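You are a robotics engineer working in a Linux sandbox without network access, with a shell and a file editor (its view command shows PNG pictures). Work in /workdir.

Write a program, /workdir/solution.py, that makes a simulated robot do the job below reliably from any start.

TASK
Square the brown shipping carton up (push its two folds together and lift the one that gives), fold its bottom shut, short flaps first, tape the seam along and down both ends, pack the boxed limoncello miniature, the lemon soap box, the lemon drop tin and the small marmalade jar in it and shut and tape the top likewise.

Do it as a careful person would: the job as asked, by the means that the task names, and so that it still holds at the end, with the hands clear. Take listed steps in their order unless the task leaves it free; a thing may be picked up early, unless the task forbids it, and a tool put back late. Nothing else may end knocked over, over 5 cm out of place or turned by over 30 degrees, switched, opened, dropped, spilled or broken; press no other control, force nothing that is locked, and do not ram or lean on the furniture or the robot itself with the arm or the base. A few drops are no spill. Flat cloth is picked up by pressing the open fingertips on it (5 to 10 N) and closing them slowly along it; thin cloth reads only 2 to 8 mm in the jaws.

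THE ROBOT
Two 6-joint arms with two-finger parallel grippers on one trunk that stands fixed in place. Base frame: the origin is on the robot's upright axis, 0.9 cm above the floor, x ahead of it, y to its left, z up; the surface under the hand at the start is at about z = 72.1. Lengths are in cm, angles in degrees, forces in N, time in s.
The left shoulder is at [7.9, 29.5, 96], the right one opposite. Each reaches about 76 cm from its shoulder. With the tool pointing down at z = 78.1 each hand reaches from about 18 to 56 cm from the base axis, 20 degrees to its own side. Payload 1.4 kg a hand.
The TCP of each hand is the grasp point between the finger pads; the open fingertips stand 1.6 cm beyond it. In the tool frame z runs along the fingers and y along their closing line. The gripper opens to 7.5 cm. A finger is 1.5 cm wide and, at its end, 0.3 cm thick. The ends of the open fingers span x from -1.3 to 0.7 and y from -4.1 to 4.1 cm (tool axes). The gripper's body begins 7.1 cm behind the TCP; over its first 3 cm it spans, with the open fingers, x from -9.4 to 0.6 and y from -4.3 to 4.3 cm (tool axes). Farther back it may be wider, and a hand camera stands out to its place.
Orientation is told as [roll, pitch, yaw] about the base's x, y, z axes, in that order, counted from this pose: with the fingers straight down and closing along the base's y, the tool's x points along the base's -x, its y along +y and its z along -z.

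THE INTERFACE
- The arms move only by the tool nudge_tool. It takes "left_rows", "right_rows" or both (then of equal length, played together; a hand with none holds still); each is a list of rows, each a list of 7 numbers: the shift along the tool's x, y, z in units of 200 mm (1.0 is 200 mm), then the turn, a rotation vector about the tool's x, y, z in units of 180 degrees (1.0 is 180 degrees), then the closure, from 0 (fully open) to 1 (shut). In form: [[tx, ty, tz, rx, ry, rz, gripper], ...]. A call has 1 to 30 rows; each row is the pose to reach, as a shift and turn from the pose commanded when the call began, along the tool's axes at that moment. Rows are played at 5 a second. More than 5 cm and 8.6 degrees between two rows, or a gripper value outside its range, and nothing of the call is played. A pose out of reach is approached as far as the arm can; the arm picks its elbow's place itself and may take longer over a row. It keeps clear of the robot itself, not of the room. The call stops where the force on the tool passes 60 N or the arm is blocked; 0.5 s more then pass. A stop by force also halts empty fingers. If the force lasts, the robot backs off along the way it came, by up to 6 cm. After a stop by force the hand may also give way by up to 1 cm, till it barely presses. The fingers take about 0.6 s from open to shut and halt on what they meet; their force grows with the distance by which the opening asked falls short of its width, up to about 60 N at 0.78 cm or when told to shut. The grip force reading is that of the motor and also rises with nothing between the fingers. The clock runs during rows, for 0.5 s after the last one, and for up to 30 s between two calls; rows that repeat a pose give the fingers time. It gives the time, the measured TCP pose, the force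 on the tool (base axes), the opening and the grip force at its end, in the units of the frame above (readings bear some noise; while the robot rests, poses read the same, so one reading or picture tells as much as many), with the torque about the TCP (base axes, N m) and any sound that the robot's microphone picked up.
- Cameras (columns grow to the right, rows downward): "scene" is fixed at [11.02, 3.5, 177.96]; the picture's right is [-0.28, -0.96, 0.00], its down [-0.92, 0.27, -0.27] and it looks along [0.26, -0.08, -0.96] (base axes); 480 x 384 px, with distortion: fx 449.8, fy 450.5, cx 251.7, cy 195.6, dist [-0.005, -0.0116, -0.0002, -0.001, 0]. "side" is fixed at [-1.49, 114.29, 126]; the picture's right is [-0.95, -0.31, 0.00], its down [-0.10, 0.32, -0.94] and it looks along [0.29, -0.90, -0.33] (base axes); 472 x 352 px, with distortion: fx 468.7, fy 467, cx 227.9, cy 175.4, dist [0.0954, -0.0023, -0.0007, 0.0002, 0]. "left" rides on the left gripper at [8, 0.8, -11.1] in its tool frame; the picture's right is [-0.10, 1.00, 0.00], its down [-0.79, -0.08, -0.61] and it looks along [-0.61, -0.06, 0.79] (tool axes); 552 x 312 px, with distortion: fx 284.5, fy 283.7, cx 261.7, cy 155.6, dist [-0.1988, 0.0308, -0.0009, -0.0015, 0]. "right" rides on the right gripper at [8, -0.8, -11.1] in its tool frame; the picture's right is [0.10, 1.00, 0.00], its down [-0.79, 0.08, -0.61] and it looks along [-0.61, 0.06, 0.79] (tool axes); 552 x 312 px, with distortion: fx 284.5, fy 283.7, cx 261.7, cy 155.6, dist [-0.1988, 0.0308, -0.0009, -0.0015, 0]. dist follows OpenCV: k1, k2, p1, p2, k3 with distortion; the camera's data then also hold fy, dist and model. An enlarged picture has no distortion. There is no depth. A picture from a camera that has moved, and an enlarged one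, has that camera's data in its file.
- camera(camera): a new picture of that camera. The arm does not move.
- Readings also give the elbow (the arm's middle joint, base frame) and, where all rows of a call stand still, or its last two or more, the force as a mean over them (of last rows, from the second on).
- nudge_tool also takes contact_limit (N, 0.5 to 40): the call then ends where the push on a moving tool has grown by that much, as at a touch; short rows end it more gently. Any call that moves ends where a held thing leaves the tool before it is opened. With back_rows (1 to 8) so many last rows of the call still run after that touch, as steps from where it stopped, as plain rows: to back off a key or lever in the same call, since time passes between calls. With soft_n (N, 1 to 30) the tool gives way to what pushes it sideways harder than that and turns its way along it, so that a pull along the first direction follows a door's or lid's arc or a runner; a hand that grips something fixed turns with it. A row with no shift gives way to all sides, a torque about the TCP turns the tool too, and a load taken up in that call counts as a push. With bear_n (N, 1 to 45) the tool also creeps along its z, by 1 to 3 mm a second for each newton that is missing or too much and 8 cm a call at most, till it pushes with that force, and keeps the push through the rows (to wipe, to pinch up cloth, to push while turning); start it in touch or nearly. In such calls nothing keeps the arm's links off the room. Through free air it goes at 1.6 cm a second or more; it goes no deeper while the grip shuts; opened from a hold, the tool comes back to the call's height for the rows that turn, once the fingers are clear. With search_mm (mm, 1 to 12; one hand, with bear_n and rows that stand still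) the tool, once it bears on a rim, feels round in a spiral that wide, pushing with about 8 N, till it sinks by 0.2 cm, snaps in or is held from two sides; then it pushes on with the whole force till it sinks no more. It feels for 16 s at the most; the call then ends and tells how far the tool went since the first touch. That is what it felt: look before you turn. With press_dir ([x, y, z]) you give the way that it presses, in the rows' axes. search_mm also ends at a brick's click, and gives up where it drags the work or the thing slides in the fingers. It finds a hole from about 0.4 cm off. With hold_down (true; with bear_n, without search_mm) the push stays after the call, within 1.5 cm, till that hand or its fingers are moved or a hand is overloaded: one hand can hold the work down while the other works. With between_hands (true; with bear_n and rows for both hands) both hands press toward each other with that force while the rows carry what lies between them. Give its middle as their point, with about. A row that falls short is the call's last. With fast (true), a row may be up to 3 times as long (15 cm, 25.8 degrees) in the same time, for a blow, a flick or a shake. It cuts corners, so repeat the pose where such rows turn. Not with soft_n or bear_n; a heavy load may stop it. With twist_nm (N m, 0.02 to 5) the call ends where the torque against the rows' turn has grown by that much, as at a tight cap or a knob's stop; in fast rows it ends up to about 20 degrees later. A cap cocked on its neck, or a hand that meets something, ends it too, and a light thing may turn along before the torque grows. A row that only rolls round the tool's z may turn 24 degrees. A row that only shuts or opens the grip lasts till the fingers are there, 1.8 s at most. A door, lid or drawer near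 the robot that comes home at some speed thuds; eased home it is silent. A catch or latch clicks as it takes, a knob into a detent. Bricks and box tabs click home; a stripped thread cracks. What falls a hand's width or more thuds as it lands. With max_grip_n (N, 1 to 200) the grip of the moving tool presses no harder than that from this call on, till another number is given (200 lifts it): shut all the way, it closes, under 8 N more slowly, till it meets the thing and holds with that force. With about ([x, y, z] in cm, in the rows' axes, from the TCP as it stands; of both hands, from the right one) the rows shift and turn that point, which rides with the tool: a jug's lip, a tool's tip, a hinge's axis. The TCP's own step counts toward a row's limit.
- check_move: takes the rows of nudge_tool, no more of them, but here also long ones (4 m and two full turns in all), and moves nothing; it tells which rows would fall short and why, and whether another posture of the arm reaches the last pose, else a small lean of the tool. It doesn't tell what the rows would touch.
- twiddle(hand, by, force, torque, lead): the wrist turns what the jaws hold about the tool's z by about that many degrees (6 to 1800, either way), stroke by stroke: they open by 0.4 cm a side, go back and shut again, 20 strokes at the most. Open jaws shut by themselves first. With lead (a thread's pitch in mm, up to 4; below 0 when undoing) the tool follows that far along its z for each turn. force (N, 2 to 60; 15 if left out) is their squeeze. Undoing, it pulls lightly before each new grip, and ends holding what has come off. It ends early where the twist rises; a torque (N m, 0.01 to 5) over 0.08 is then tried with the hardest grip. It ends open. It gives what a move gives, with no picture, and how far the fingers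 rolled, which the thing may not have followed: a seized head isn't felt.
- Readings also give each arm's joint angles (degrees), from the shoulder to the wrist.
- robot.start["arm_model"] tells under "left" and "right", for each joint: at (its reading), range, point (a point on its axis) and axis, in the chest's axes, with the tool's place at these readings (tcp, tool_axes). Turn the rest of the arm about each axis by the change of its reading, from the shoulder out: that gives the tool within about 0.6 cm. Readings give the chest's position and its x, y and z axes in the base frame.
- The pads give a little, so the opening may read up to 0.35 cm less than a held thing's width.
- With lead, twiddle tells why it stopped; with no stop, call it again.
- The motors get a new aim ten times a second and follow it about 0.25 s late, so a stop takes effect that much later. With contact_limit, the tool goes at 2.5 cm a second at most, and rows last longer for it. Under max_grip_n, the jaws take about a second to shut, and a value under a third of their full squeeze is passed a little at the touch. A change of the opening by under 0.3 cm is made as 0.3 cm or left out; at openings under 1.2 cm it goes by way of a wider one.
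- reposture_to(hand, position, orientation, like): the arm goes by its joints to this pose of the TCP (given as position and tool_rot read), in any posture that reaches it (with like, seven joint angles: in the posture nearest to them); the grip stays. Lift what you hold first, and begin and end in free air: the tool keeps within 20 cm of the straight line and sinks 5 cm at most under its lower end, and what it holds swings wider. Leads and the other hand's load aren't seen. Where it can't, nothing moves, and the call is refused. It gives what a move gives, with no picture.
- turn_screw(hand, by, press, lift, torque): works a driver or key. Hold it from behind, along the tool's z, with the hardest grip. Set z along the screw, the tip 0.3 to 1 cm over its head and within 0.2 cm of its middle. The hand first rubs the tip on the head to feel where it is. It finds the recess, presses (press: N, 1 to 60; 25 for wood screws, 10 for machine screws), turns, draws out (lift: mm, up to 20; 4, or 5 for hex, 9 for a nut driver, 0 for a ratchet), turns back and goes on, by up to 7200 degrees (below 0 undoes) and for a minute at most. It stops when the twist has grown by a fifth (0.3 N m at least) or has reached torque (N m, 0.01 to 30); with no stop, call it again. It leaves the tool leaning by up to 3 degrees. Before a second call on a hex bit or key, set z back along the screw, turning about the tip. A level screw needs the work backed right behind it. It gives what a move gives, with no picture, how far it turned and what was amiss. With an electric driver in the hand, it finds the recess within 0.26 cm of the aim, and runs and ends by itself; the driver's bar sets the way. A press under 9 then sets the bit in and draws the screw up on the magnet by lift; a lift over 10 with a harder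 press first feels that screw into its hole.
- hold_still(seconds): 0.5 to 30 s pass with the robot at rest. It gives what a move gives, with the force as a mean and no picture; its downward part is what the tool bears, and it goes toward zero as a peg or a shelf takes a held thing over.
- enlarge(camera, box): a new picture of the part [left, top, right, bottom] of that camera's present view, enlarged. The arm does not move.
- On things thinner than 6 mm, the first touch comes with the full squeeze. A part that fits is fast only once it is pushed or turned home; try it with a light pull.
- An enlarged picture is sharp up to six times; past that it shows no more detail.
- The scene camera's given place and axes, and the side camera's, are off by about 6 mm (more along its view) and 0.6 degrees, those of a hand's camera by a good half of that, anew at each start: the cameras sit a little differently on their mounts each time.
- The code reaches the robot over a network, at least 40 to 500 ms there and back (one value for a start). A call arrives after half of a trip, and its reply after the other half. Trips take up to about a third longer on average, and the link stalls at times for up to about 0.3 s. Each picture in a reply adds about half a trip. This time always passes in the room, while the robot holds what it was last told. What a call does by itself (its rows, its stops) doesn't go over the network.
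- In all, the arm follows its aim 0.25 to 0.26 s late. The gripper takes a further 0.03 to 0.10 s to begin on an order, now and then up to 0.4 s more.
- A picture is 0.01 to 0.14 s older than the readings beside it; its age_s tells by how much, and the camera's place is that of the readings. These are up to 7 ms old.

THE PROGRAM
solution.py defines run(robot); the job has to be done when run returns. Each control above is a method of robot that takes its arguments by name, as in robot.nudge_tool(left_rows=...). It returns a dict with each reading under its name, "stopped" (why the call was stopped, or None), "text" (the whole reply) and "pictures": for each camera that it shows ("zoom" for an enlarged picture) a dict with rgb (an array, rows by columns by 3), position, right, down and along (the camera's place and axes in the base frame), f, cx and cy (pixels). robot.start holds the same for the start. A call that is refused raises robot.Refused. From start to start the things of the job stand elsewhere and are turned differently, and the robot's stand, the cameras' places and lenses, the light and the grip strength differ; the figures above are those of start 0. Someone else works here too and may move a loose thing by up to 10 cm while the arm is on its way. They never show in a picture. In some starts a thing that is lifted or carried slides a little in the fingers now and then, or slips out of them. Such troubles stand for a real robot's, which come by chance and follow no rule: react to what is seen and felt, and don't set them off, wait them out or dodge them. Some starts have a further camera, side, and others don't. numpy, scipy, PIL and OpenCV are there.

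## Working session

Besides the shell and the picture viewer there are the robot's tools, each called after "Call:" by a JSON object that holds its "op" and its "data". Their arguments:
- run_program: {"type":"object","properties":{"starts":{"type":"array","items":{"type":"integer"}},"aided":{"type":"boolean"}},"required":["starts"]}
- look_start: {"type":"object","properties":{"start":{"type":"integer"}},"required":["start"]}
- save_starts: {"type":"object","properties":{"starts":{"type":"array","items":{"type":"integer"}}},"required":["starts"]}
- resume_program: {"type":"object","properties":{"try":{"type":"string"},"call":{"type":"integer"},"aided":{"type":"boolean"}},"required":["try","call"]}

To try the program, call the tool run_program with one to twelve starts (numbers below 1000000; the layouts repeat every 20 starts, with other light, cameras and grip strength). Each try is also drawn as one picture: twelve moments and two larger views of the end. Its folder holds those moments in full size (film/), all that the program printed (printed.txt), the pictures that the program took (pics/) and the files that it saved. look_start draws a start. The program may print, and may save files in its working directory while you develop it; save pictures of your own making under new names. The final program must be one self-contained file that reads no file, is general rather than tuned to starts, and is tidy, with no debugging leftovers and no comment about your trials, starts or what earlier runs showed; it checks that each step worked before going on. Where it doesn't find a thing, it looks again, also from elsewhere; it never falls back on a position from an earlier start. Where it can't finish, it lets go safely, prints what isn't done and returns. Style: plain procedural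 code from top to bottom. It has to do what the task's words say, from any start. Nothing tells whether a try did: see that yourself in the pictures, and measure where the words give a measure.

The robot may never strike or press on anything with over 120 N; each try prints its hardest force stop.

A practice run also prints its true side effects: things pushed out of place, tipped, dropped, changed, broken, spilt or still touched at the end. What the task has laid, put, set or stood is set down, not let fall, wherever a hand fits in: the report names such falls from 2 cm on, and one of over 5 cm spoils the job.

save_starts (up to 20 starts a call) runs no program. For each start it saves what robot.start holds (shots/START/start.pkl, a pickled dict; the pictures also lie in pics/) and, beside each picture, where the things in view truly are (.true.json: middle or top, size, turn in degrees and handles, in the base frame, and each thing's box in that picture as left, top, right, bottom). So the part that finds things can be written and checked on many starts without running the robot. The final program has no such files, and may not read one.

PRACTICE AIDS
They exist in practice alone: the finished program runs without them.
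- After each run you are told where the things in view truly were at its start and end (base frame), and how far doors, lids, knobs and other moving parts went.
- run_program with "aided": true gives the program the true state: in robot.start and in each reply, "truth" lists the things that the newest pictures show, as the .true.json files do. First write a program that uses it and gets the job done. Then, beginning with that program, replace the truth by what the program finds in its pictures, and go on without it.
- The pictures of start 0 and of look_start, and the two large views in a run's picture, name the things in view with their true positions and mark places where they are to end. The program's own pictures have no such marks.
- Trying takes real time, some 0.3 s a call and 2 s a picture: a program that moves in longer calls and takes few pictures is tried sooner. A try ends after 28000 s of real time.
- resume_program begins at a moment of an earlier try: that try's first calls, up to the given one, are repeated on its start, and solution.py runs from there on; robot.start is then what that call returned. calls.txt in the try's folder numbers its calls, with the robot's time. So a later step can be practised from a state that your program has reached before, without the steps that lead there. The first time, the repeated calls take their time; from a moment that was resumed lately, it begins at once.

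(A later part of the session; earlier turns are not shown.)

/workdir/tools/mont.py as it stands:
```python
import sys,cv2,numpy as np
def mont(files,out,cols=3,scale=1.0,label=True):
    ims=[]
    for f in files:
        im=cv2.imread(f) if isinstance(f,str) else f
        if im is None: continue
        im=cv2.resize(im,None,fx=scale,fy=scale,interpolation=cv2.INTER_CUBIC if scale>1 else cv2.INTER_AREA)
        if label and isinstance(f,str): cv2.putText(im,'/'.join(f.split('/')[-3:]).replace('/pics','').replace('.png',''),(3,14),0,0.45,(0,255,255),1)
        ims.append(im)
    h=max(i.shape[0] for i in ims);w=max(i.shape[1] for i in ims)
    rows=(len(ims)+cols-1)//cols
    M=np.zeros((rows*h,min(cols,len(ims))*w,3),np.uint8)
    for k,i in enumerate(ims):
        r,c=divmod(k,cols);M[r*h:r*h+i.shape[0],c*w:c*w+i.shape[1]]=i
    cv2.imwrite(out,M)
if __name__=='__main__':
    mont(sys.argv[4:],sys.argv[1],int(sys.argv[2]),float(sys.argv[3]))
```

View /workdir/view/a.png

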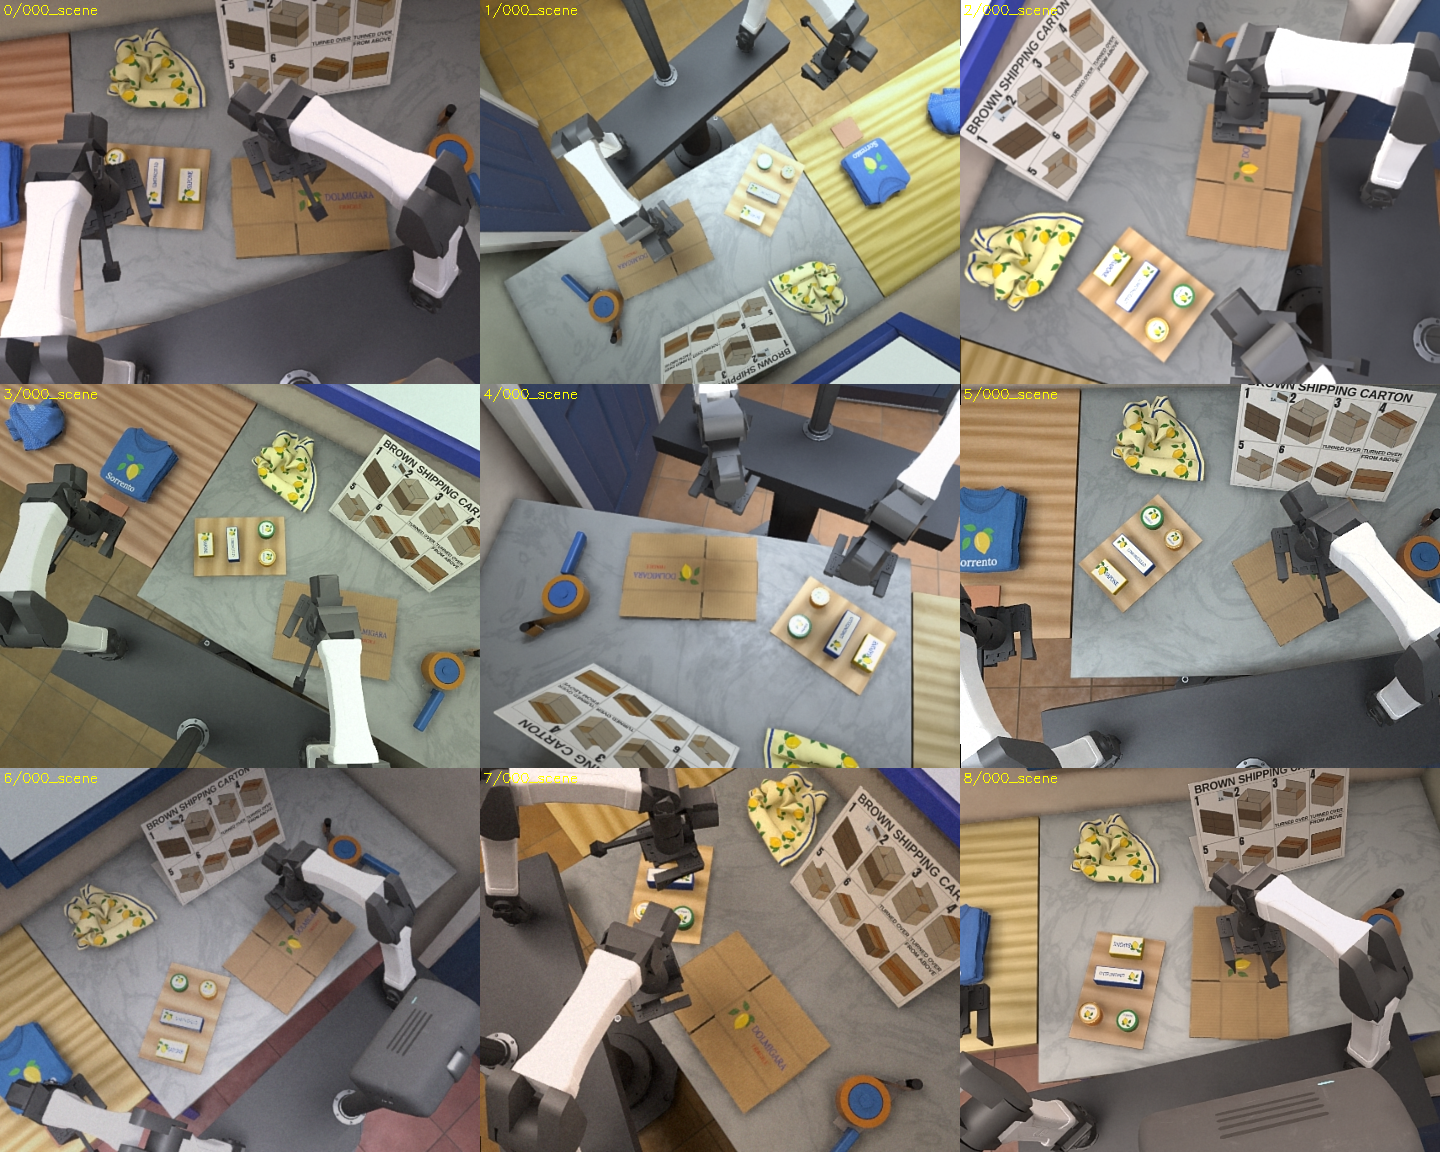

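View /workdir/view/b.png

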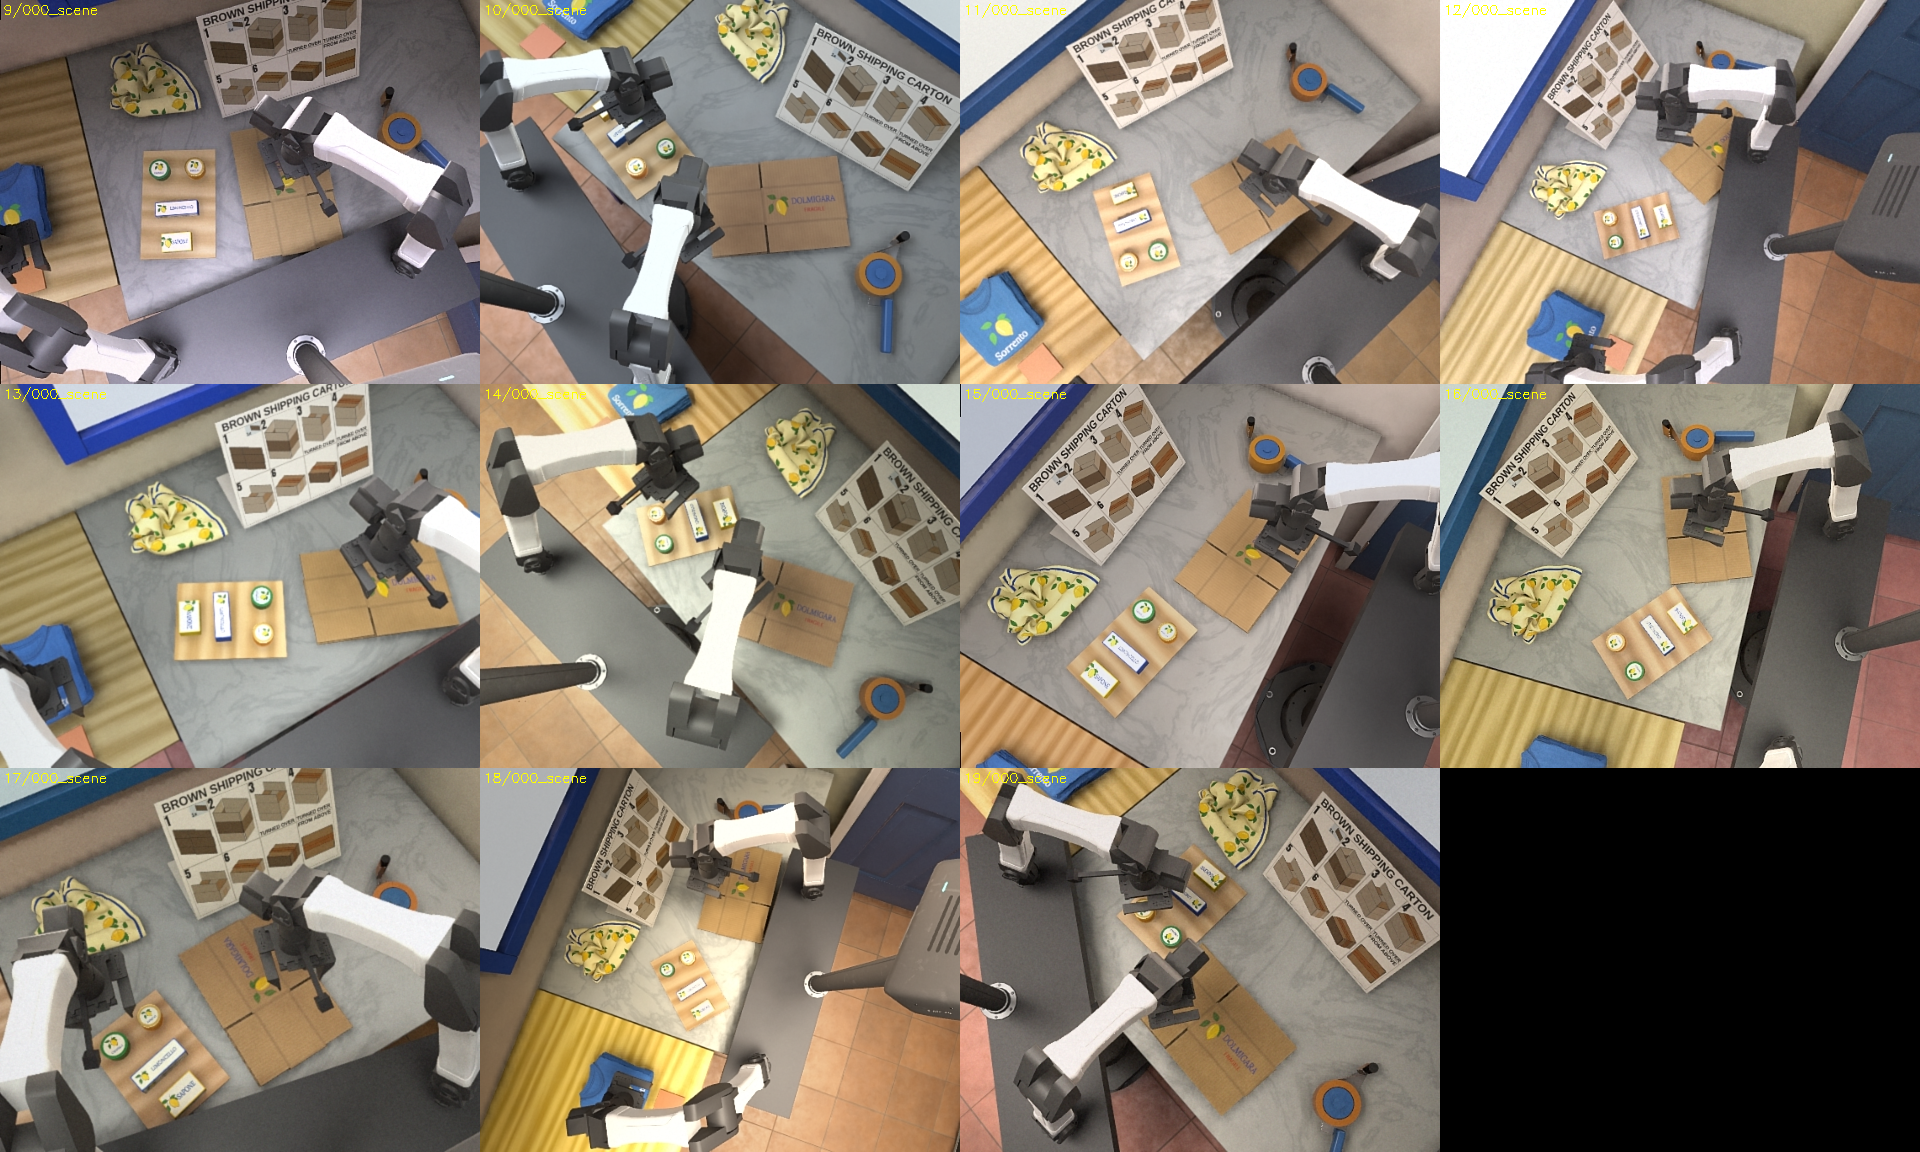

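```bash
cd /workdir; python3 tools/mont.py view/a.png 4 1 shots/*/pics/000_side.png; cat > solution.py <<'E'
import numpy as np
def run(robot):
    r=robot.enlarge(camera='scene',box=[265,0,480,125]); print(r['text'], r['pictures']['zoom']['rgb'].shape, {k:v for k,v in r['pictures']['zoom'].items() if k!='rgb'})
    r=robot.enlarge(camera='scene',box=[270,0,370,70])
    r=robot.enlarge(camera='scene',box=[360,0,460,70])
    r=robot.enlarge(camera='scene',box=[270,50,370,120])
    r=robot.enlarge(camera='scene',box=[360,50,460,120])
    r=robot.nudge_tool(right_rows=[[0,0.1*i,0,0,0,0,0] for i in range(1,8)])
    print(r['text']); print(r.keys(), r['pictures'].keys())
    print(r.get('truth'))
    r=robot.check_move(right_rows=[[-3,0,0,0,0,0,0]])
    print(r)
    print([a for a in dir(robot) if not a.startswith('_')])
E
```

```text
(no output)
```

Call:
{"op": "run_program", "data": {"starts": [5], "aided": true}}

```text
start 5: the program ran to its end; ended at 3 s after 7 calls; force stops 0; side effects: none; picture: runs/002_start5/film.png
truly, at the start (base frame, cm): brown shipping carton middle [37.1, -18.7, 72.6], turned -70.0 degrees; boxed limoncello miniature middle [50.4, 20.4, 75.1], turned -143.0 degrees; brown shipping carton inside top [32.9, -20.2, 80.2], turned -70.0 degrees; lemon soap box middle [45.8, 27.2, 74.7], turned -143.0 degrees; lemon drop tin middle [59.7, 14.4, 74.6], turned -146.0 degrees; small marmalade jar middle [52.6, 9.6, 75.2], turned -146.0 degrees; brown shipping carton left wall middle [35.9, -15.4, 73.2], turned to 2.0 degrees (shut 90.0, open 0.0); brown shipping carton left bottom flap middle [27.9, -18.3, 73.2], turned to 0.0 degrees (shut 90.0, open 0.0); brown shipping carton left top flap middle [43.9, -12.5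, 73.2], turned to 0.0 degrees (shut 90.0, open 0.0); brown shipping carton front bottom flap middle [28.8, -21.7, 72.6], turned to 0.0 degrees (shut 90.0, open 0.0); brown shipping carton front top flap middle [45.5, -15.6, 72.6], turned to 0.0 degrees (shut 90.0, open 0.0); brown shipping carton back wall middle [42.3, -32.8, 73.5], turned to 178.0 degrees (shut 90.0, open 0.0); brown shipping carton back bottom flap middle [33.9, -35.8, 73.5], turned to 0.0 degrees (shut 90.0, open 0.0); brown shipping carton back top flap middle [50.6, -29.7, 73.5], turned to 0.0 degrees (shut 90.0, open 0.0); brown shipping carton right top flap middle [51.5, -33.1, 72.8], turned to -0.0 degrees (shut 90.0, open 0.0); terracotta tile middle [44.6, 61.1, 72.8], turned -98.0 degrees
truly, at the end (base frame, cm): brown shipping carton middle [37.1, -18.7, 72.6], turned -70.0 degrees; boxed limoncello miniature middle [50.4, 20.4, 75.1], turned -143.0 degrees; brown shipping carton inside top [32.9, -20.2, 80.2], turned -70.0 degrees; lemon soap box middle [45.8, 27.2, 74.7], turned -143.0 degrees; lemon drop tin middle [59.7, 14.4, 74.6], turned -146.0 degrees; small marmalade jar middle [52.6, 9.6, 75.2], turned -146.0 degrees; brown shipping carton left wall middle [35.9, -15.4, 73.2], turned to 2.0 degrees (shut 90.0, open 0.0); brown shipping carton left top flap middle [43.9, -12.5, 73.2], turned to 0.0 degrees (shut 90.0, open 0.0); brown shipping carton front top flap middle [45.5, -15.6, 72.6], turned to 0.0 degrees (shut 90.0, open 0.0); brown shipping carton left bottom flap middle [27.9, -18.3, 73.2], turned to 0.0 degrees (shut 90.0, open 0.0); brown shipping carton front bottom flap middle [28.8, -21.7, 72.6], turned to 0.0 degrees (shut 90.0, open 0.0); terracotta tile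 middle [44.6, 61.1, 72.8], turned -98.0 degrees; order board middle [51.5, 18.8, 72.8], turned -146.0 degrees; brown shipping carton back wall middle [42.3, -32.8, 73.5], turned to 178.0 degrees (shut 90.0, open 0.0); brown shipping carton back top flap middle [50.6, -29.7, 73.5], turned to 0.0 degrees (shut 90.0, open 0.0); brown shipping carton back bottom flap middle [33.9, -35.8, 73.5], turned to 0.0 degrees (shut 90.0, open 0.0)
truly, parts that move: brown shipping carton left wall turns from 90 (shut) to 0 (open) degrees: 2 at the start, 2 to 2 on the way, 2 at the end; brown shipping carton left bottom flap turns from 90 (shut) to 0 (open) degrees: 0 at the start, 0 to 0 on the way, 0 at the end; brown shipping carton left top flap turns from 90 (shut) to 0 (open) degrees: 0 at the start, 0 to 0 on the way, 0 at the end; brown shipping carton front bottom flap turns from 90 (shut) to 0 (open) degrees: 0 at the start, 0 to 0 on the way, 0 at the end; brown shipping carton front top flap turns from 90 (shut) to 0 (open) degrees: 0 at the start, 0 to 0 on the way, 0 at the end; brown shipping carton back wall turns from 90 (shut) to 0 (open) degrees: 178 at the start, 178 to 178 on the way, 178 at the end; brown shipping carton back bottom flap turns from 90 (shut) to 0 (open) degrees: 0 at the start, 0 to 0 on the way, 0 at the end; brown shipping carton back top flap turns from 90 (shut) to 0 (open) degrees: 0 at the start, 0 to 0 on the way, 0 at the end
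-70.0}, {'name': 'lemon soap box', 'centre': [45.8, 27.2, 74.7], 'size': [8.0, 5.0, 3.0], 'yaw': -143.0, 'tilt': 0, 'foot_top_z': [73.2, 76.2]}, {'name': 'lemon drop tin', 'centre': [59.7, 14.4, 74.6], 'size': [5.9, 5.9, 2.8], 'yaw': -146.0, 'tilt': 0, 'foot_top_z': [73.2, 76.0]}, {'name': 'small marmalade jar', 'centre': [52.6, 9.6, 75.2], 'size': [5.0, 5.0, 4.1], 'yaw': -146.0, 'tilt': 0, 'foot_top_z': [73.2, 77.2]}, {'name': 'brown shipping carton left wall', 'centre': [35.9, -15.4, 73.2], 'moves': 'turns', 'axis': [-0.94, -0.34, 0.0], 'pivot': [38.5, -22.4, 73.3], 'now': 2.0, 'shut_open': [90.0, 0.0]}, {'name': 'brown shipping carton left top flap', 'centre': [43.9, -12.5, 73.2], 'handles': [[46.7, -11.4, 73.2]], 'moves': 'turns', 'axis': [-0.34, 0.94, -0.03], 'pivot': [40.3, -13.8, 73.2], 'now': 0.0, 'shut_open': [90.0, 0.0]}, {'name': 'brown shipping carton front top flap', 'centre': [45.5, -15.6, 72.6], 'handles': [[48.3, -14.6, 72.6]], 'moves': 'turns', 'axis': [0.34, -0.94, 0.0], 'pivot': [41.9, -16.9, 72.6], 'now': 0.0, 'shut_open': [90.0, 0.0]}, {'name': 'brown shipping carton left bottom flap', 'centre': [27.9, -18.3, 73.2], 'handles': [[26.0, -21.6, 73.3]], 'moves': 'turns', 'axis': [0.34, -0.94, 0.03], 'pivot': [31.5, -17.0, 73.2], 'now': 0.0, 'shut_open': [90.0, 0.0]}, {'name': 'brown shipping carton front bottom flap', 'centre': [28.8, -21.7, 72.6], 'handles': [[24.8, -19.4, 72.6]], 'moves': 'turns', 'axis': [-0.34, 0.94, 0.0], 'pivot': [32.4, -20.4, 72.6], 'now': 0.0, 'shut_open': [90.0, 0.0]}, {'name': 'terracotta tile', 'centre': [44.6, 61.1, 72.8], 'size': [9.3, 9.3, 0.9], 'yaw': -98.0, 'tilt': 0, 'foot_top_z': [72.4, 73.3]}, {'name': 'order board', 'centre': [51.5, 18.8, 72.8], 'size': [17.7, 28.0, 0.8], 'yaw': -146.0, 'tilt': 0, 'foot_top_z': [72.4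, 73.2]}, {'name': 'brown shipping carton back wall', 'centre': [42.3, -32.8, 73.5], 'moves': 'turns', 'axis': [-0.94, -0.34, 0.0], 'pivot': [46.1, -43.1, 73.3], 'now': 178.0, 'shut_open': [90.0, 0.0]}, {'name': 'brown shipping carton back top flap', 'centre': [50.6, -29.7, 73.5], 'handles': [[53.4, -28.7, 73.5]], 'moves': 'turns', 'axis': [-0.34, 0.94, 0.0], 'pivot': [47.0, -31.0, 73.5], 'now': 0.0, 'shut_open': [90.0, 0.0]}, {'name': 'brown shipping carton back bottom flap', 'centre': [33.9, -35.8, 73.5], 'handles': [[32.4, -40.2, 73.5]], 'moves': 'turns', 'axis': [0.34, -0.94, 0.0], 'pivot': [37.5, -34.5, 73.5], 'now': 0.0, 'shut_open': [90.0, 0.0]}], 'pictures': {}}
['Refused', 'start']
```

View /workdir/view/a.png

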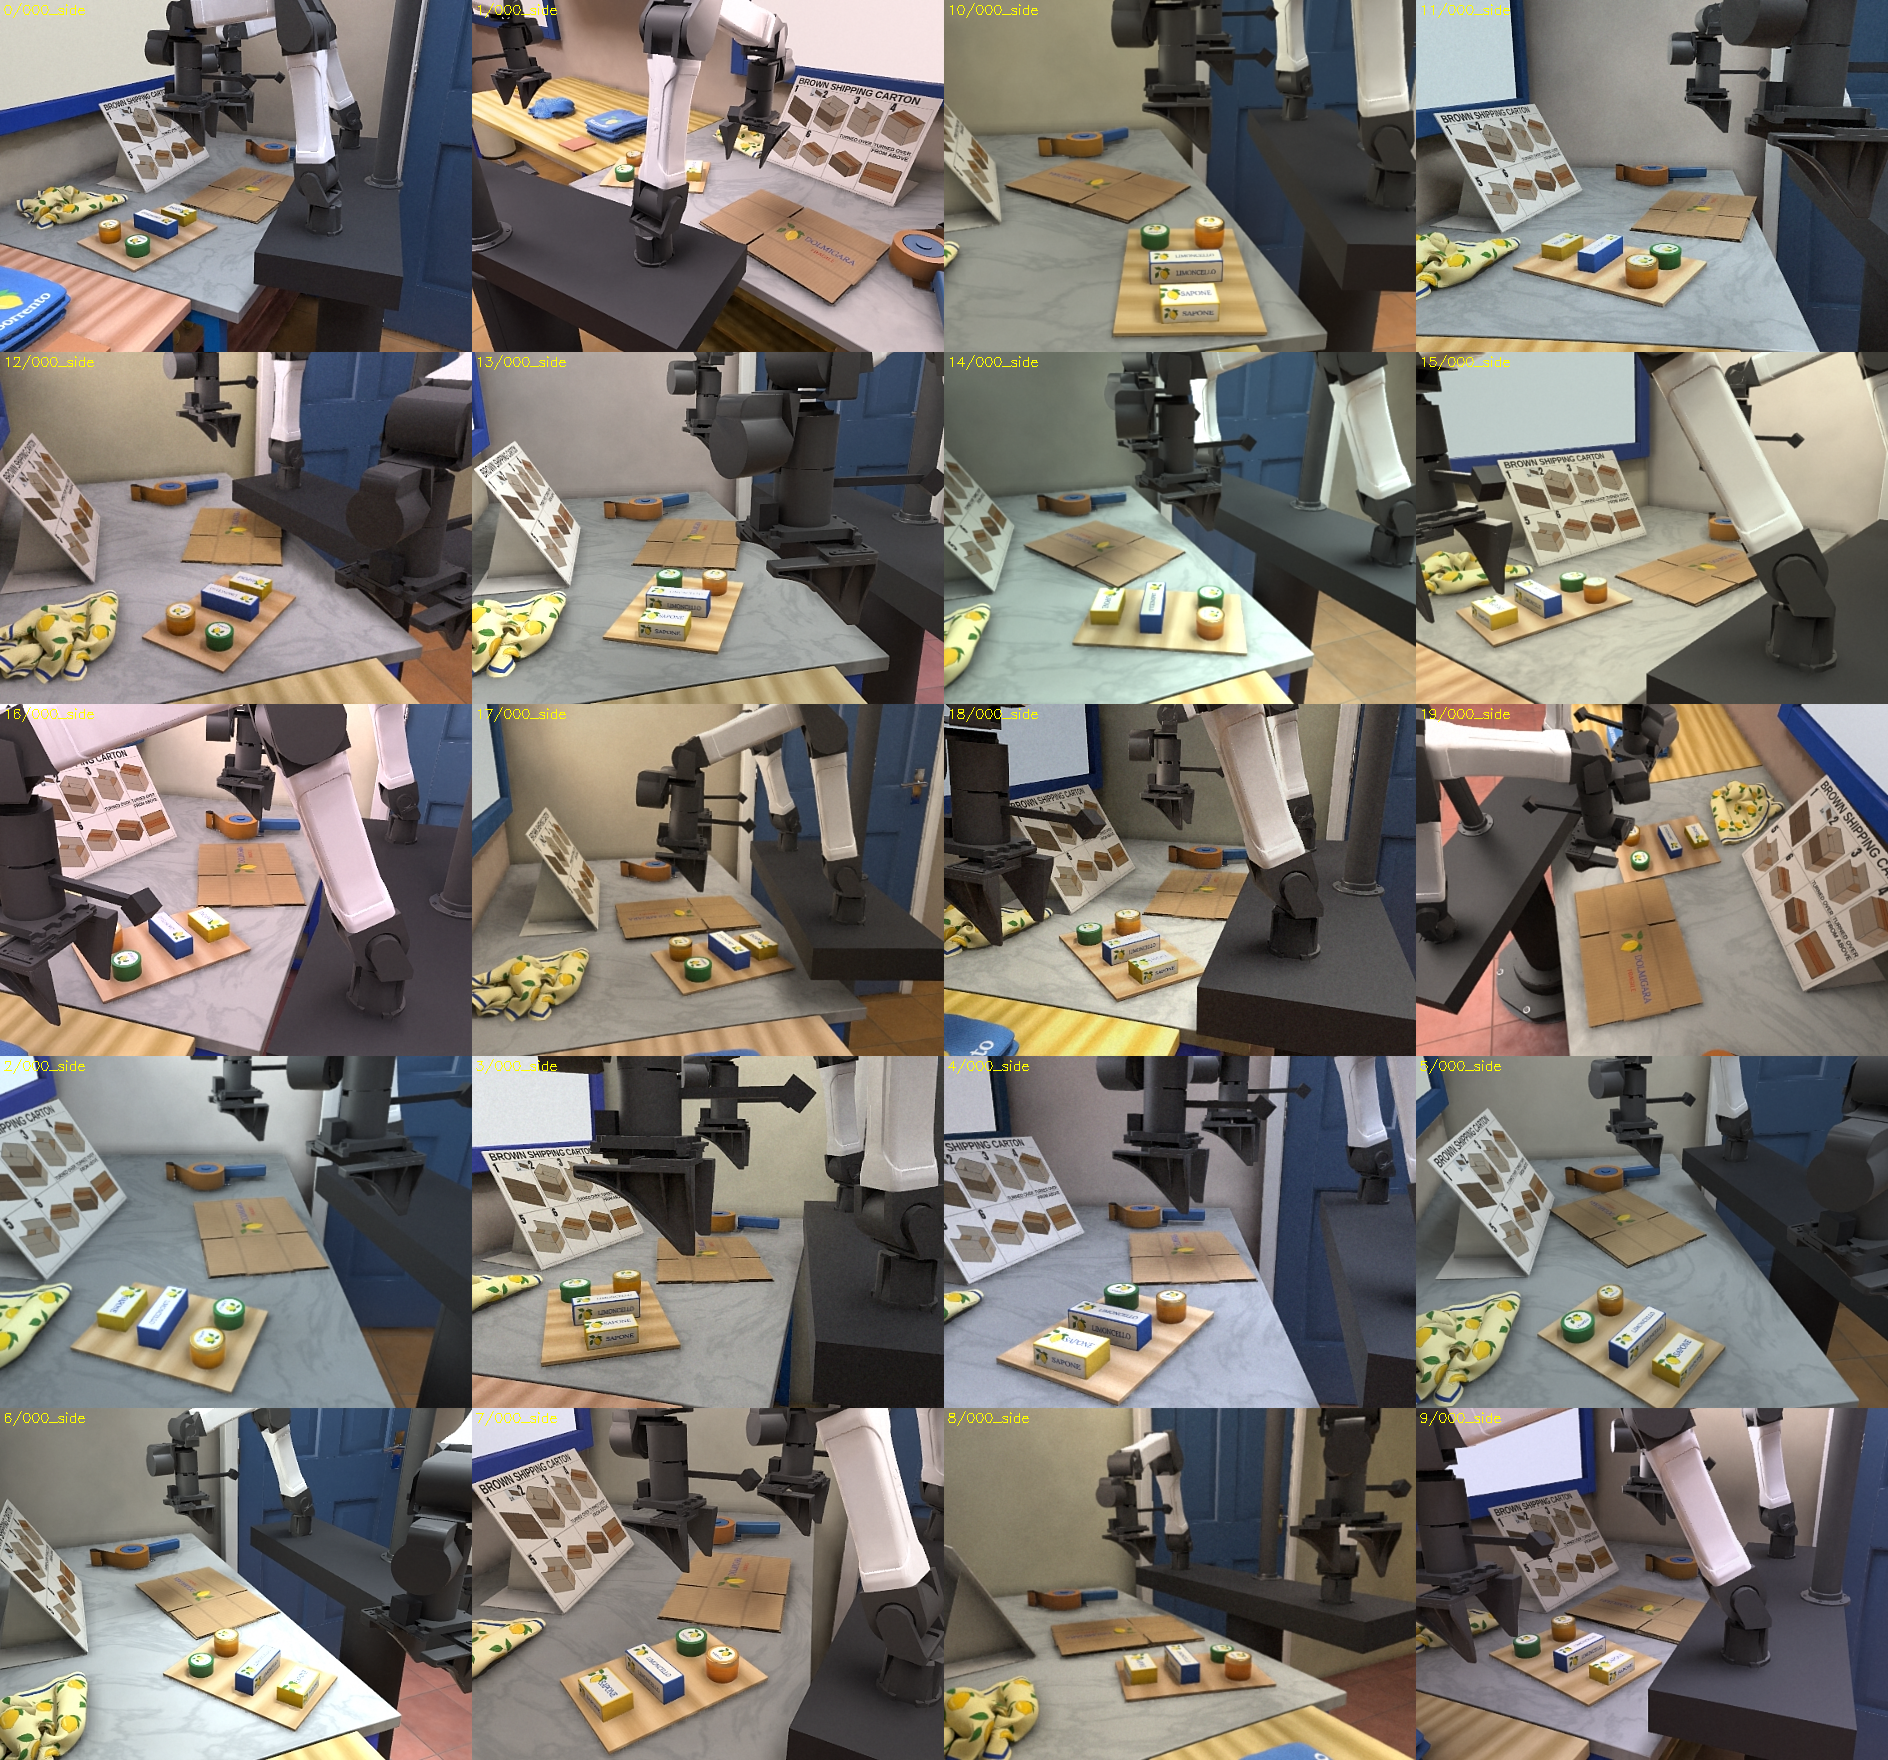

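```bash
cd /workdir; ls runs/002_start5 runs/002_start5/*/; cat runs/002_start5/calls.txt; cut -c1-1500 runs/002_start5/printed.txt; python3 tools/mont.py view/a.png 2 1 $(ls runs/002_start5/pics/*zoom*.png | tail -4)
```

```text
runs/002_start5:
calls.txt
film
film.png
pics
printed.txt
solution.py

runs/002_start5/film/:
00_0s.png
01_0s.png
02_0s.png
03_0s.png
04_0s.png
05_0s.png
06_3s.png
07_3s.png
08_3s.png
09_3s.png
10_3s.png
11_3s.png

runs/002_start5/pics/:
000_left.json
000_left.png
000_right.json
000_right.png
000_scene.json
000_scene.png
000_side.json
000_side.png
001_zoom.json
001_zoom.png
002_zoom.json
002_zoom.png
003_zoom.json
003_zoom.png
004_zoom.json
004_zoom.png
005_zoom.json
005_zoom.png
1 0.1 s enlarge
2 0.2 s enlarge
3 0.3 s enlarge
4 0.5 s enlarge
5 0.7 s enlarge
6 2.7 s nudge_tool
7 2.8 s check_move
2.21 times; it has an f, cx and cy of its own (384, 480, 3) {'position': array([ 24.18,   5.42, 181.25]), 'right': array([-0.1531, -0.9882,  0.    ]), 'down': array([-0.9766,  0.1513, -0.1529]), 'along': array([ 0.1511, -0.0234, -0.9882]), 'f': 936.4, 'cx': -29.5, 'cy': 447.4, 'age_s': 0.105}
clock: 2.7
left_position: [27.95, 43.89, 95.88]
left_tool_rot: [0.3, 0.2, 0.0]
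left_force: [0.0, -0.3, -0.5]
left_torque: [-0.02, 0.0, 0.0]
left_finger_gap: 7.5
left_finger_force: 0.0
left_joint angles: [-27.6, 5.8, 0.0, 103.3, 70.9, 90.4, -27.6]
left_elbow: [10.2, 32.2, 122.3]
right_position: [35.61, -3.01, 93.73]
right_tool_rot: [0.5, 0.1, 0.1]
right_force: [-3.9, -3.1, -2.0]
right_torque: [0.04, -0.02, 0.08]
right_finger_gap: 7.5
right_finger_force: 0.0
right_joint angles: [38.3, 37.6, 0.0, 64.2, 77.9, 89.6, 38.2]
right_elbow: [20.21, -18.79, 116.9]
right joints allow a turn about the tool's z of: [80.0, -160.0]
chest position: [-0.01, -0.01, 96.01]
chest axes: [[1.0, 0.0, 0.0], [0.0, 1.0, 0.0], [0.0, 0.0, 1.0]]
dict_keys(['stopped', 'text', 'clock', 'left_position', 'left_tool_rot', 'left_force', 'left_torque', 'left_finger_gap', 'left_finger_force', 'left_joint angles', 'left_elbow', 'right_position', 'right_tool_rot', 'right_force', 'right_torque', 'right_finger_gap', 'right_finger_force', 'right_joint angles', 'right_elbow', "right joints allow a turn about the tool's z of", 'chest position', 'chest axes', 'truth', 'pictures']) dict_keys([])
[{'name': 'brown shipping carton', 'centre': [37.1, -18.7, 72.6], 'size': [22.0, 10.1, 0.4], 'yaw': -70.0, 'tilt': 0, 'foot_top_z': [72.4, 72.7]}, {'name': 'boxed limoncello miniature', 'centre': [50.4, 20.4, 75.1], 'size': [11.5, 3.8, 3.8], 'yaw': -143.0, 'tilt': 0, 'foot_top_z': [73.2, 77.0]}, {'name': 'brown shipping carton inside', 'top': [32.9, -20.2, 80.2], 'size': [20.8, 13.8], 'yaw': -70.0}, {'name': 'lemon soap box', 'centre': [45.8, 27.2, 74.7], 'size': [8.0, 5.0, 3.0], 'yaw': -143.0, 'tilt': 0, 'foot_top_z': [73.2, 76.2]}, {'name': 'lemon drop tin', 'centre': [59.7, 14.4, 74.6], 'size': [5.9, 5.9, 2.8], 'yaw': -146.0, 'tilt': 0, 'foot_top_z': [73.2, 76.0]}, {'name': 'small marmalade jar', 'centre':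 [52.6, 9.6, 75.2], 'size': [5.0, 5.0, 4.1], 'yaw': -146.0, 'tilt': 0, 'foot_top_z': [73.2, 77.2]}, {'name': 'brown shipping carton left wall', 'centre': [35.9, -15.4, 73.2], 'moves': 'turns', 'axis': [-0.94, -0.34, 0.0], 'pivot': [38.5, -22.4, 73.3], 'now': 2.0, 'shut_open': [90.0, 0.0]}, {'name': 'brown shipping carton left top flap', 'centre': [43.9, -12.5, 73.2], 'handles': [[46.7, -11.4, 73.2]], 'moves': 'turns', 'axis': [-0.34, 0.94, -0.03], 'pivot': [40.3, -13.8, 73.2], 'now': 0.0, 'shut_open': [90.0, 0.0]}, {'name': 'brown shipping carton front top flap', 'centre': [45.5, -15.6, 72.6], 'handles': [[48.3, -14.6, 72.6]], 'moves': 'turns', 'axis': [0.34, -0.94, 0.0], 'pivot': [41.9, -16.9, 72.6], 'now': 0.0, 'shut_open': [90.0, 0.0]}, {'name': 'brown shipping carton 
{'stopped': None, 'text': 'right hand would fall short: row 1 (row 1: joint 4 at its end (1 is at the shoulder); short by 55.1 cm and 0.0 degrees; no clear posture reaches the last pose from here)', 'right hand would fall short': 'row 1 (row 1: joint 4 at its end (1 is at the shoulder); short by 55.1 cm and 0.0 degrees; no clear posture reaches the last pose from here)', 'truth': [{'name': 'brown shipping carton', 'centre': [37.1, -18.7, 72.6], 'size': [22.0, 10.1, 0.4], 'yaw': -70.0, 'tilt': 0, 'foot_top_z': [72.4, 72.7]}, {'name': 'boxed limoncello miniature', 'centre': [50.4, 20.4, 75.1], 'size': [11.5, 3.8, 3.8], 'yaw': -143.0, 'tilt': 0, 'foot_top_z': [73.2, 77.0]}, {'name': 'brown shipping carton inside', 'top': [32.9, -20.2, 80.2], 'size': [20.8, 13.8], 'yaw': -70.0}, {'name': 'lemon soap box', 'centre': [45.8, 27.2, 74.7], 'size': [8.0, 5.0, 3.0], 'yaw': -143.0, 'tilt': 0, 'foot_top_z': [73.2, 76.2]}, {'name': 'lemon drop tin', 'centre': [59.7, 14.4, 74.6], 'size': [5.9, 5.9, 2.8], 'yaw': -146.0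, 'tilt': 0, 'foot_top_z': [73.2, 76.0]}, {'name': 'small marmalade jar', 'centre': [52.6, 9.6, 75.2], 'size': [5.0, 5.0, 4.1], 'yaw': -146.0, 'tilt': 0, 'foot_top_z': [73.2, 77.2]}, {'name': 'brown shipping carton left wall', 'centre': [35.9, -15.4, 73.2], 'moves': 'turns', 'axis': [-0.94, -0.34, 0.0], 'pivot': [38.5, -22.4, 73.3], 'now': 2.0, 'shut_open': [90.0, 0.0]}, {'name': 'brown shipping carton left top flap', 'centre': [43.9, -12.5, 73.2], 'handles': [[46.7, -11.4, 73.
['Refused', 'start']
```

View /workdir/view/a.png

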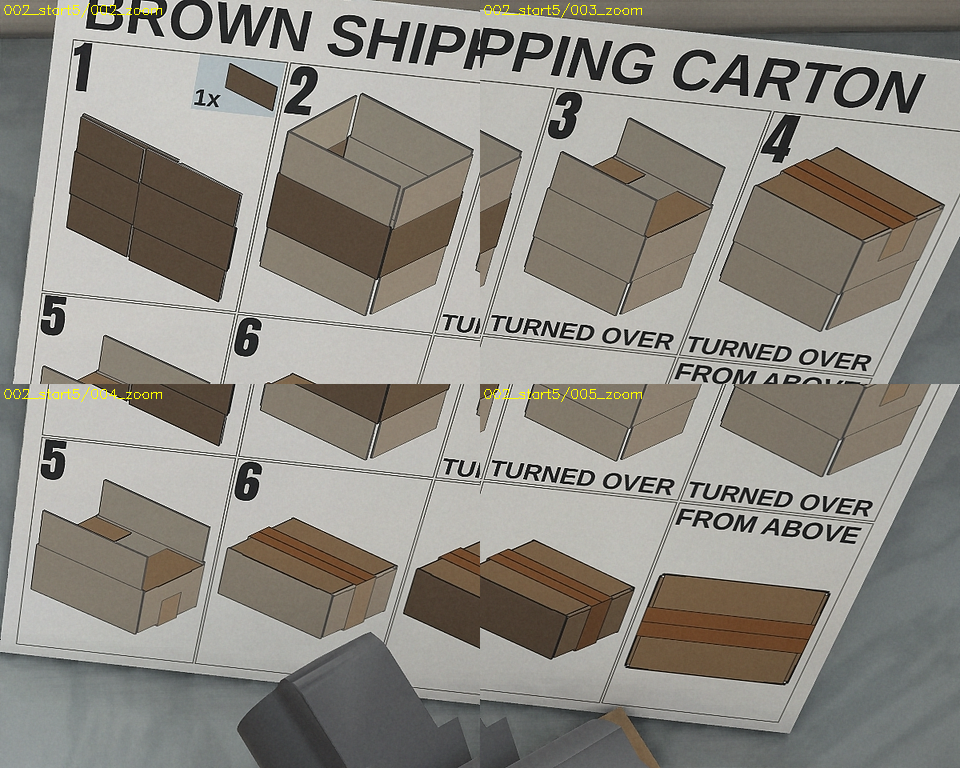

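View /workdir/runs/002_start5/film.png

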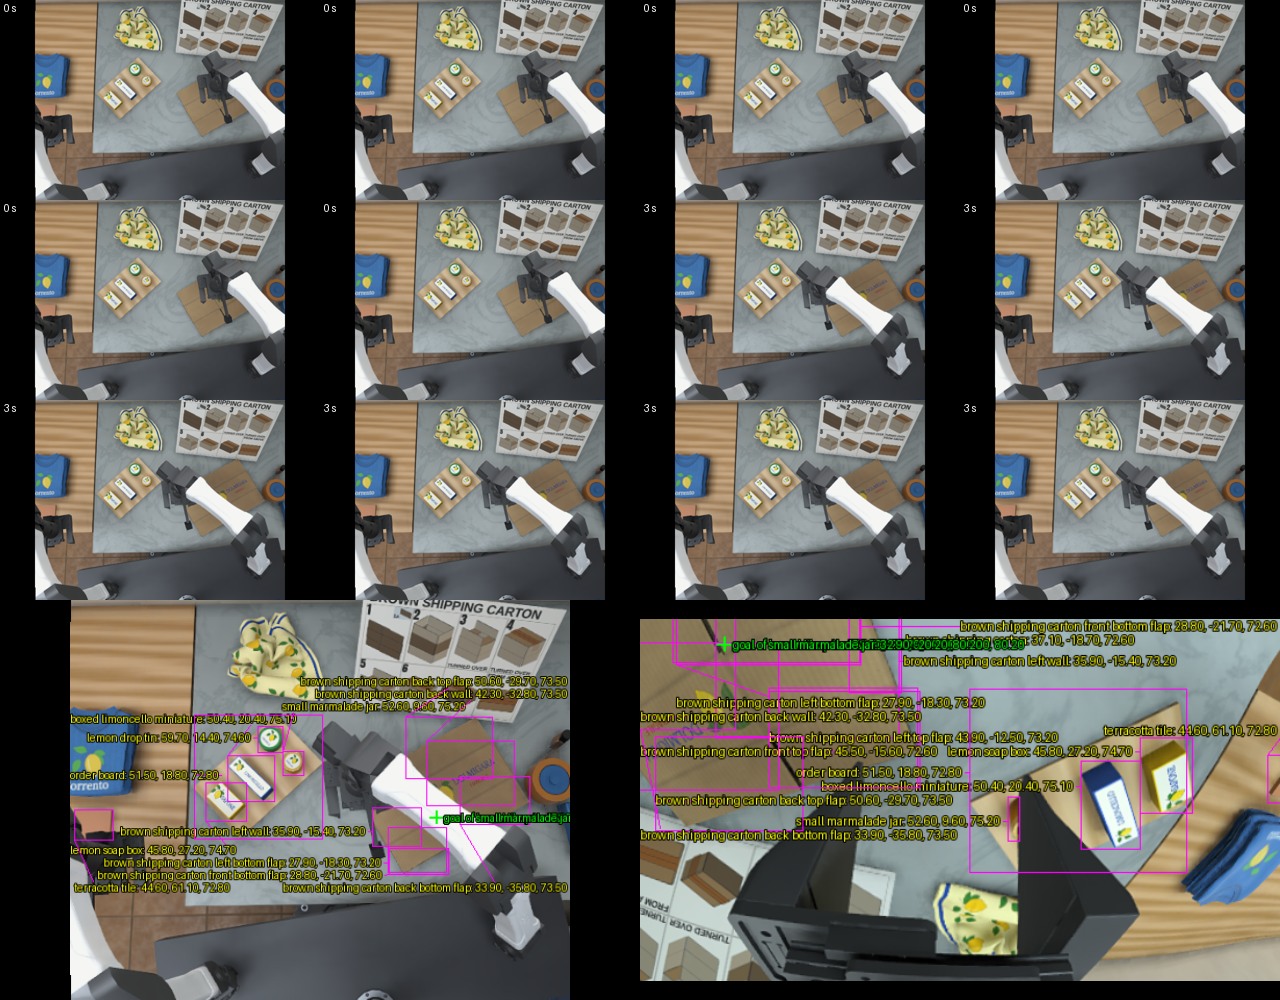

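```bash
cd /workdir; mkdir -p src exp; python3 - <<'E'
import pickle,numpy as np
for s in range(0,20,3):
    st=pickle.load(open(f'shots/{s}/start.pkl','rb'))
    for h in ('left','right'):
        m=st['arm_model'][h];P=np.array(m['point']);A=np.array(m['axis']);R=np.array(m['tool_axes']).T
        tcp=np.array(m['tcp'])
        # wrist centre
        W=P[5]+A[5]*((P[6]-P[5])@A[5])
        print(s,h,np.round([np.linalg.norm((P[1]-P[0])[:2]),np.linalg.norm(P[3]-P[1]),np.linalg.norm(P[4]-P[3]),np.linalg.norm(W-P[4])],2),np.round(R.T@(tcp-W),2),st['chest position'], np.round(tcp+st['chest position']-st[h+'_position'],2))
for s in range(20):
    st=pickle.load(open(f'shots/{s}/start.pkl','rb'))
    print(s,[(k,p['rgb'].shape[:2],round(p['f']),np.round(p['position']).tolist(),np.round(p['along'],2).tolist()) for k,p in st['pictures'].items() if k in('scene','side')], st['pictures']['left']['f'],st['pictures']['left']['rgb'].shape[:2], st['left_position'],st['right_position'])
E
```

```text
0 left [ 2.   26.4  25.22  7.4 ] [ 4.41  0.   16.64] [0.01, -0.01, 96.01] [ 0.01 -0.01  0.  ]
0 right [ 2.   26.4  25.22  7.41] [4.400e+00 1.000e-02 1.663e+01] [0.01, -0.01, 96.01] [-0.   -0.02  0.02]
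3 left [ 2.   26.4  25.23  7.4 ] [ 4.4   0.   16.62] [0.02, -0.01, 96.0] [0.01 0.   0.  ]
3 right [ 2.   26.4  25.23  7.4 ] [ 4.41  0.   16.63] [0.02, -0.01, 96.0] [ 0.02 -0.03  0.03]
6 left [ 2.   26.4  25.22  7.4 ] [ 4.400e+00 -1.000e-02  1.663e+01] [0.01, 0.0, 95.99] [ 0.   -0.02  0.  ]
6 right [ 2.   26.4  25.23  7.39] [ 4.39 -0.   16.63] [0.01, 0.0, 95.99] [ 0.   -0.01 -0.01]
9 left [ 2.   26.4  25.23  7.41] [ 4.4   0.   16.63] [-0.02, 0.0, 96.0] [-0.03  0.01 -0.02]
9 right [ 2.   26.4  25.22  7.4 ] [ 4.390e+00 -1.000e-02  1.664e+01] [-0.02, 0.0, 96.0] [-0.02  0.01  0.01]
12 left [ 2.   26.39 25.22  7.4 ] [4.400e+00 1.000e-02 1.663e+01] [0.01, -0.01, 96.01] [ 0.03 -0.02  0.  ]
12 right [ 2.   26.4  25.23  7.4 ] [ 4.400e+00 -1.000e-02  1.663e+01] [0.01, -0.01, 96.01] [-0.01 -0.03  0.03]
15 left [ 2.   26.4  25.22  7.4 ] [ 4.4   0.   16.63] [-0.0, -0.01, 96.01] [ 0.   -0.03  0.  ]
15 right [ 2.   26.4  25.22  7.4 ] [ 4.4  -0.   16.63] [-0.0, -0.01, 96.01] [ 0.01 -0.02  0.03]
18 left [ 2.   26.4  25.22  7.4 ] [4.400e+00 1.000e-02 1.662e+01] [-0.0, 0.01, 96.02] [0.03 0.02 0.02]
18 right [ 2.   26.4  25.22  7.4 ] [ 4.4   0.   16.62] [-0.0, 0.01, 96.02] [-0.01  0.02  0.03]
0 [('scene', (384, 480), 450, [11.0, 4.0, 178.0], [0.26, -0.08, -0.96]), ('side', (352, 472), 469, [-1.0, 114.0, 126.0], [0.29, -0.9, -0.33])] 284.5 (312, 552) [32.65, 22.02, 100.3] [32.09, -9.05, 96.5]
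1 [('scene', (384, 480), 300, [53.0, -20.0, 189.0], [-0.08, 0.08, -0.99]), ('side', (352, 472), 369, [-35.0, -61.0, 128.0], [0.78, 0.42, -0.46])] 284.5 (312, 552) [31.46, 35.67, 96.71] [33.18, -35.18, 94.78]
2 [('scene', (384, 480), 406, [41.0, -3.0, 173.0], [0.02, -0.28, -0.96]), ('side', (352, 472), 444, [62.0, 53.0, 121.0], [-0.22, -0.86, -0.46])] 284.5 (312, 552) [27.37, 1.75, 98.25] [33.52, -39.16, 96.99]
3 [('scene', (384, 480), 339, [26.0, -4.0, 182.0], [0.15, 0.07, -0.99]), ('side', (352, 472), 469, [19.0, 86.0, 106.0], [0.19, -0.96, -0.23])] 284.5 (312, 552) [27.78, 43.96, 96.53] [29.97, -14.65, 98.49]
4 [('scene', (384, 480), 377, [80.0, 10.0, 169.0], [-0.36, -0.15, -0.92]), ('side', (352, 472), 443, [23.0, 81.0, 105.0], [0.26, -0.93, -0.25])] 284.5 (312, 552) [36.53, 21.22, 94.36] [31.5, -11.03, 97.54]
5 [('scene', (384, 480), 423, [24.0, 5.0, 181.0], [0.15, -0.02, -0.99]), ('side', (352, 472), 444, [68.0, 77.0, 126.0], [-0.28, -0.84, -0.46])] 284.5 (312, 552) [27.94, 43.9, 95.88] [35.61, -16.81, 93.64]
6 [('scene', (384, 480), 500, [4.0, 25.0, 218.0], [0.26, -0.24, -0.94]), ('side', (352, 472), 469, [82.0, 86.0, 129.0], [-0.38, -0.84, -0.39])] 284.5 (312, 552) [35.26, 49.23, 94.02] [38.87, -25.37, 93.97]
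7 [('scene', (384, 480), 426, [37.0, -27.0, 174.0], [0.11, 0.3, -0.95]), ('side', (352, 472), 469, [6.0, 83.0, 122.0], [0.42, -0.8, -0.44])] 284.5 (312, 552) [38.15, 22.98, 94.81] [27.14, -2.18, 94.77]
8 [('scene', (384, 480), 441, [1.0, 4.0, 184.0], [0.33, -0.07, -0.94]), ('side', (352, 472), 415, [90.0, 85.0, 107.0], [-0.57, -0.8, -0.19])] 284.5 (312, 552) [25.92, 46.57, 97.76] [31.39, -11.06, 93.94]
9 [('scene', (384, 480), 422, [14.0, 6.0, 186.0], [0.2, -0.08, -0.98]), ('side', (352, 472), 469, [-2.0, 94.0, 118.0], [0.33, -0.89, -0.31])] 284.5 (312, 552) [34.26, 50.53, 93.36] [30.94, -12.25, 98.39]
10 [('scene', (384, 480), 529, [23.0, -34.0, 210.0], [0.17, 0.24, -0.96]), ('side', (352, 472), 469, [37.0, 95.0, 112.0], [0.01, -0.94, -0.33])] 284.5 (312, 552) [32.4, 22.52, 93.72] [25.95, -8.08, 100.05]
11 [('scene', (384, 480), 360, [40.0, -1.0, 185.0], [0.09, -0.08, -0.99]), ('side', (352, 472), 469, [42.0, 94.0, 108.0], [0.11, -0.97, -0.21])] 284.5 (312, 552) [27.62, 44.75, 95.94] [36.13, -21.02, 96.11]
12 [('scene', (384, 480), 307, [22.0, 10.0, 189.0], [0.04, -0.2, -0.98]), ('side', (352, 472), 469, [85.0, 70.0, 126.0], [-0.48, -0.79, -0.38])] 284.5 (312, 552) [39.57, 40.05, 93.42] [28.54, -27.17, 102.32]
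13 [('scene', (384, 480), 446, [14.0, 15.0, 180.0], [0.34, -0.2, -0.92]), ('side', (352, 472), 469, [64.0, 84.0, 116.0], [-0.23, -0.92, -0.31])] 284.5 (312, 552) [38.58, 42.64, 93.22] [30.63, -24.79, 97.54]
14 [('scene', (384, 480), 365, [23.0, -22.0, 180.0], [0.14, 0.13, -0.98]), ('side', (352, 472), 390, [70.0, 71.0, 117.0], [-0.42, -0.83, -0.36])] 284.5 (312, 552) [36.67, 14.61, 94.41] [30.49, -13.51, 96.82]
15 [('scene', (384, 480), 416, [33.0, 28.0, 180.0], [0.18, -0.31, -0.93]), ('side', (352, 472), 469, [-10.0, 76.0, 111.0], [0.61, -0.75, -0.24])] 284.5 (312, 552) [32.89, 53.15, 93.11] [35.83, -16.28, 93.24]
16 [('scene', (384, 480), 377, [31.0, 23.0, 183.0], [0.09, -0.27, -0.96]), ('side', (352, 472), 469, [6.0, 82.0, 126.0], [0.32, -0.84, -0.44])] 284.5 (312, 552) [35.04, 49.39, 94.13] [35.39, -16.93, 94.13]
17 [('scene', (384, 480), 459, [6.0, 9.0, 175.0], [0.37, -0.12, -0.92]), ('side', (352, 472), 469, [38.0, 119.0, 122.0], [-0.02, -0.95, -0.3])] 284.5 (312, 552) [35.98, 26.38, 93.47] [32.17, -8.79, 93.45]
18 [('scene', (384, 480), 300, [21.0, 14.0, 184.0], [0.03, -0.11, -0.99]), ('side', (352, 472), 469, [6.0, 90.0, 114.0], [0.25, -0.92, -0.3])] 284.5 (312, 552) [36.15, 47.15, 93.95] [34.01, -19.96, 93.82]
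19 [('scene', (384, 480), 529, [42.0, -28.0, 209.0], [0.05, 0.22, -0.97]), ('side', (352, 472), 371, [59.0, -56.0, 157.0], [-0.18, 0.58, -0.8])] 284.5 (312, 552) [30.69, 13.18, 100.6] [31.81, -9.91, 97.15]
```

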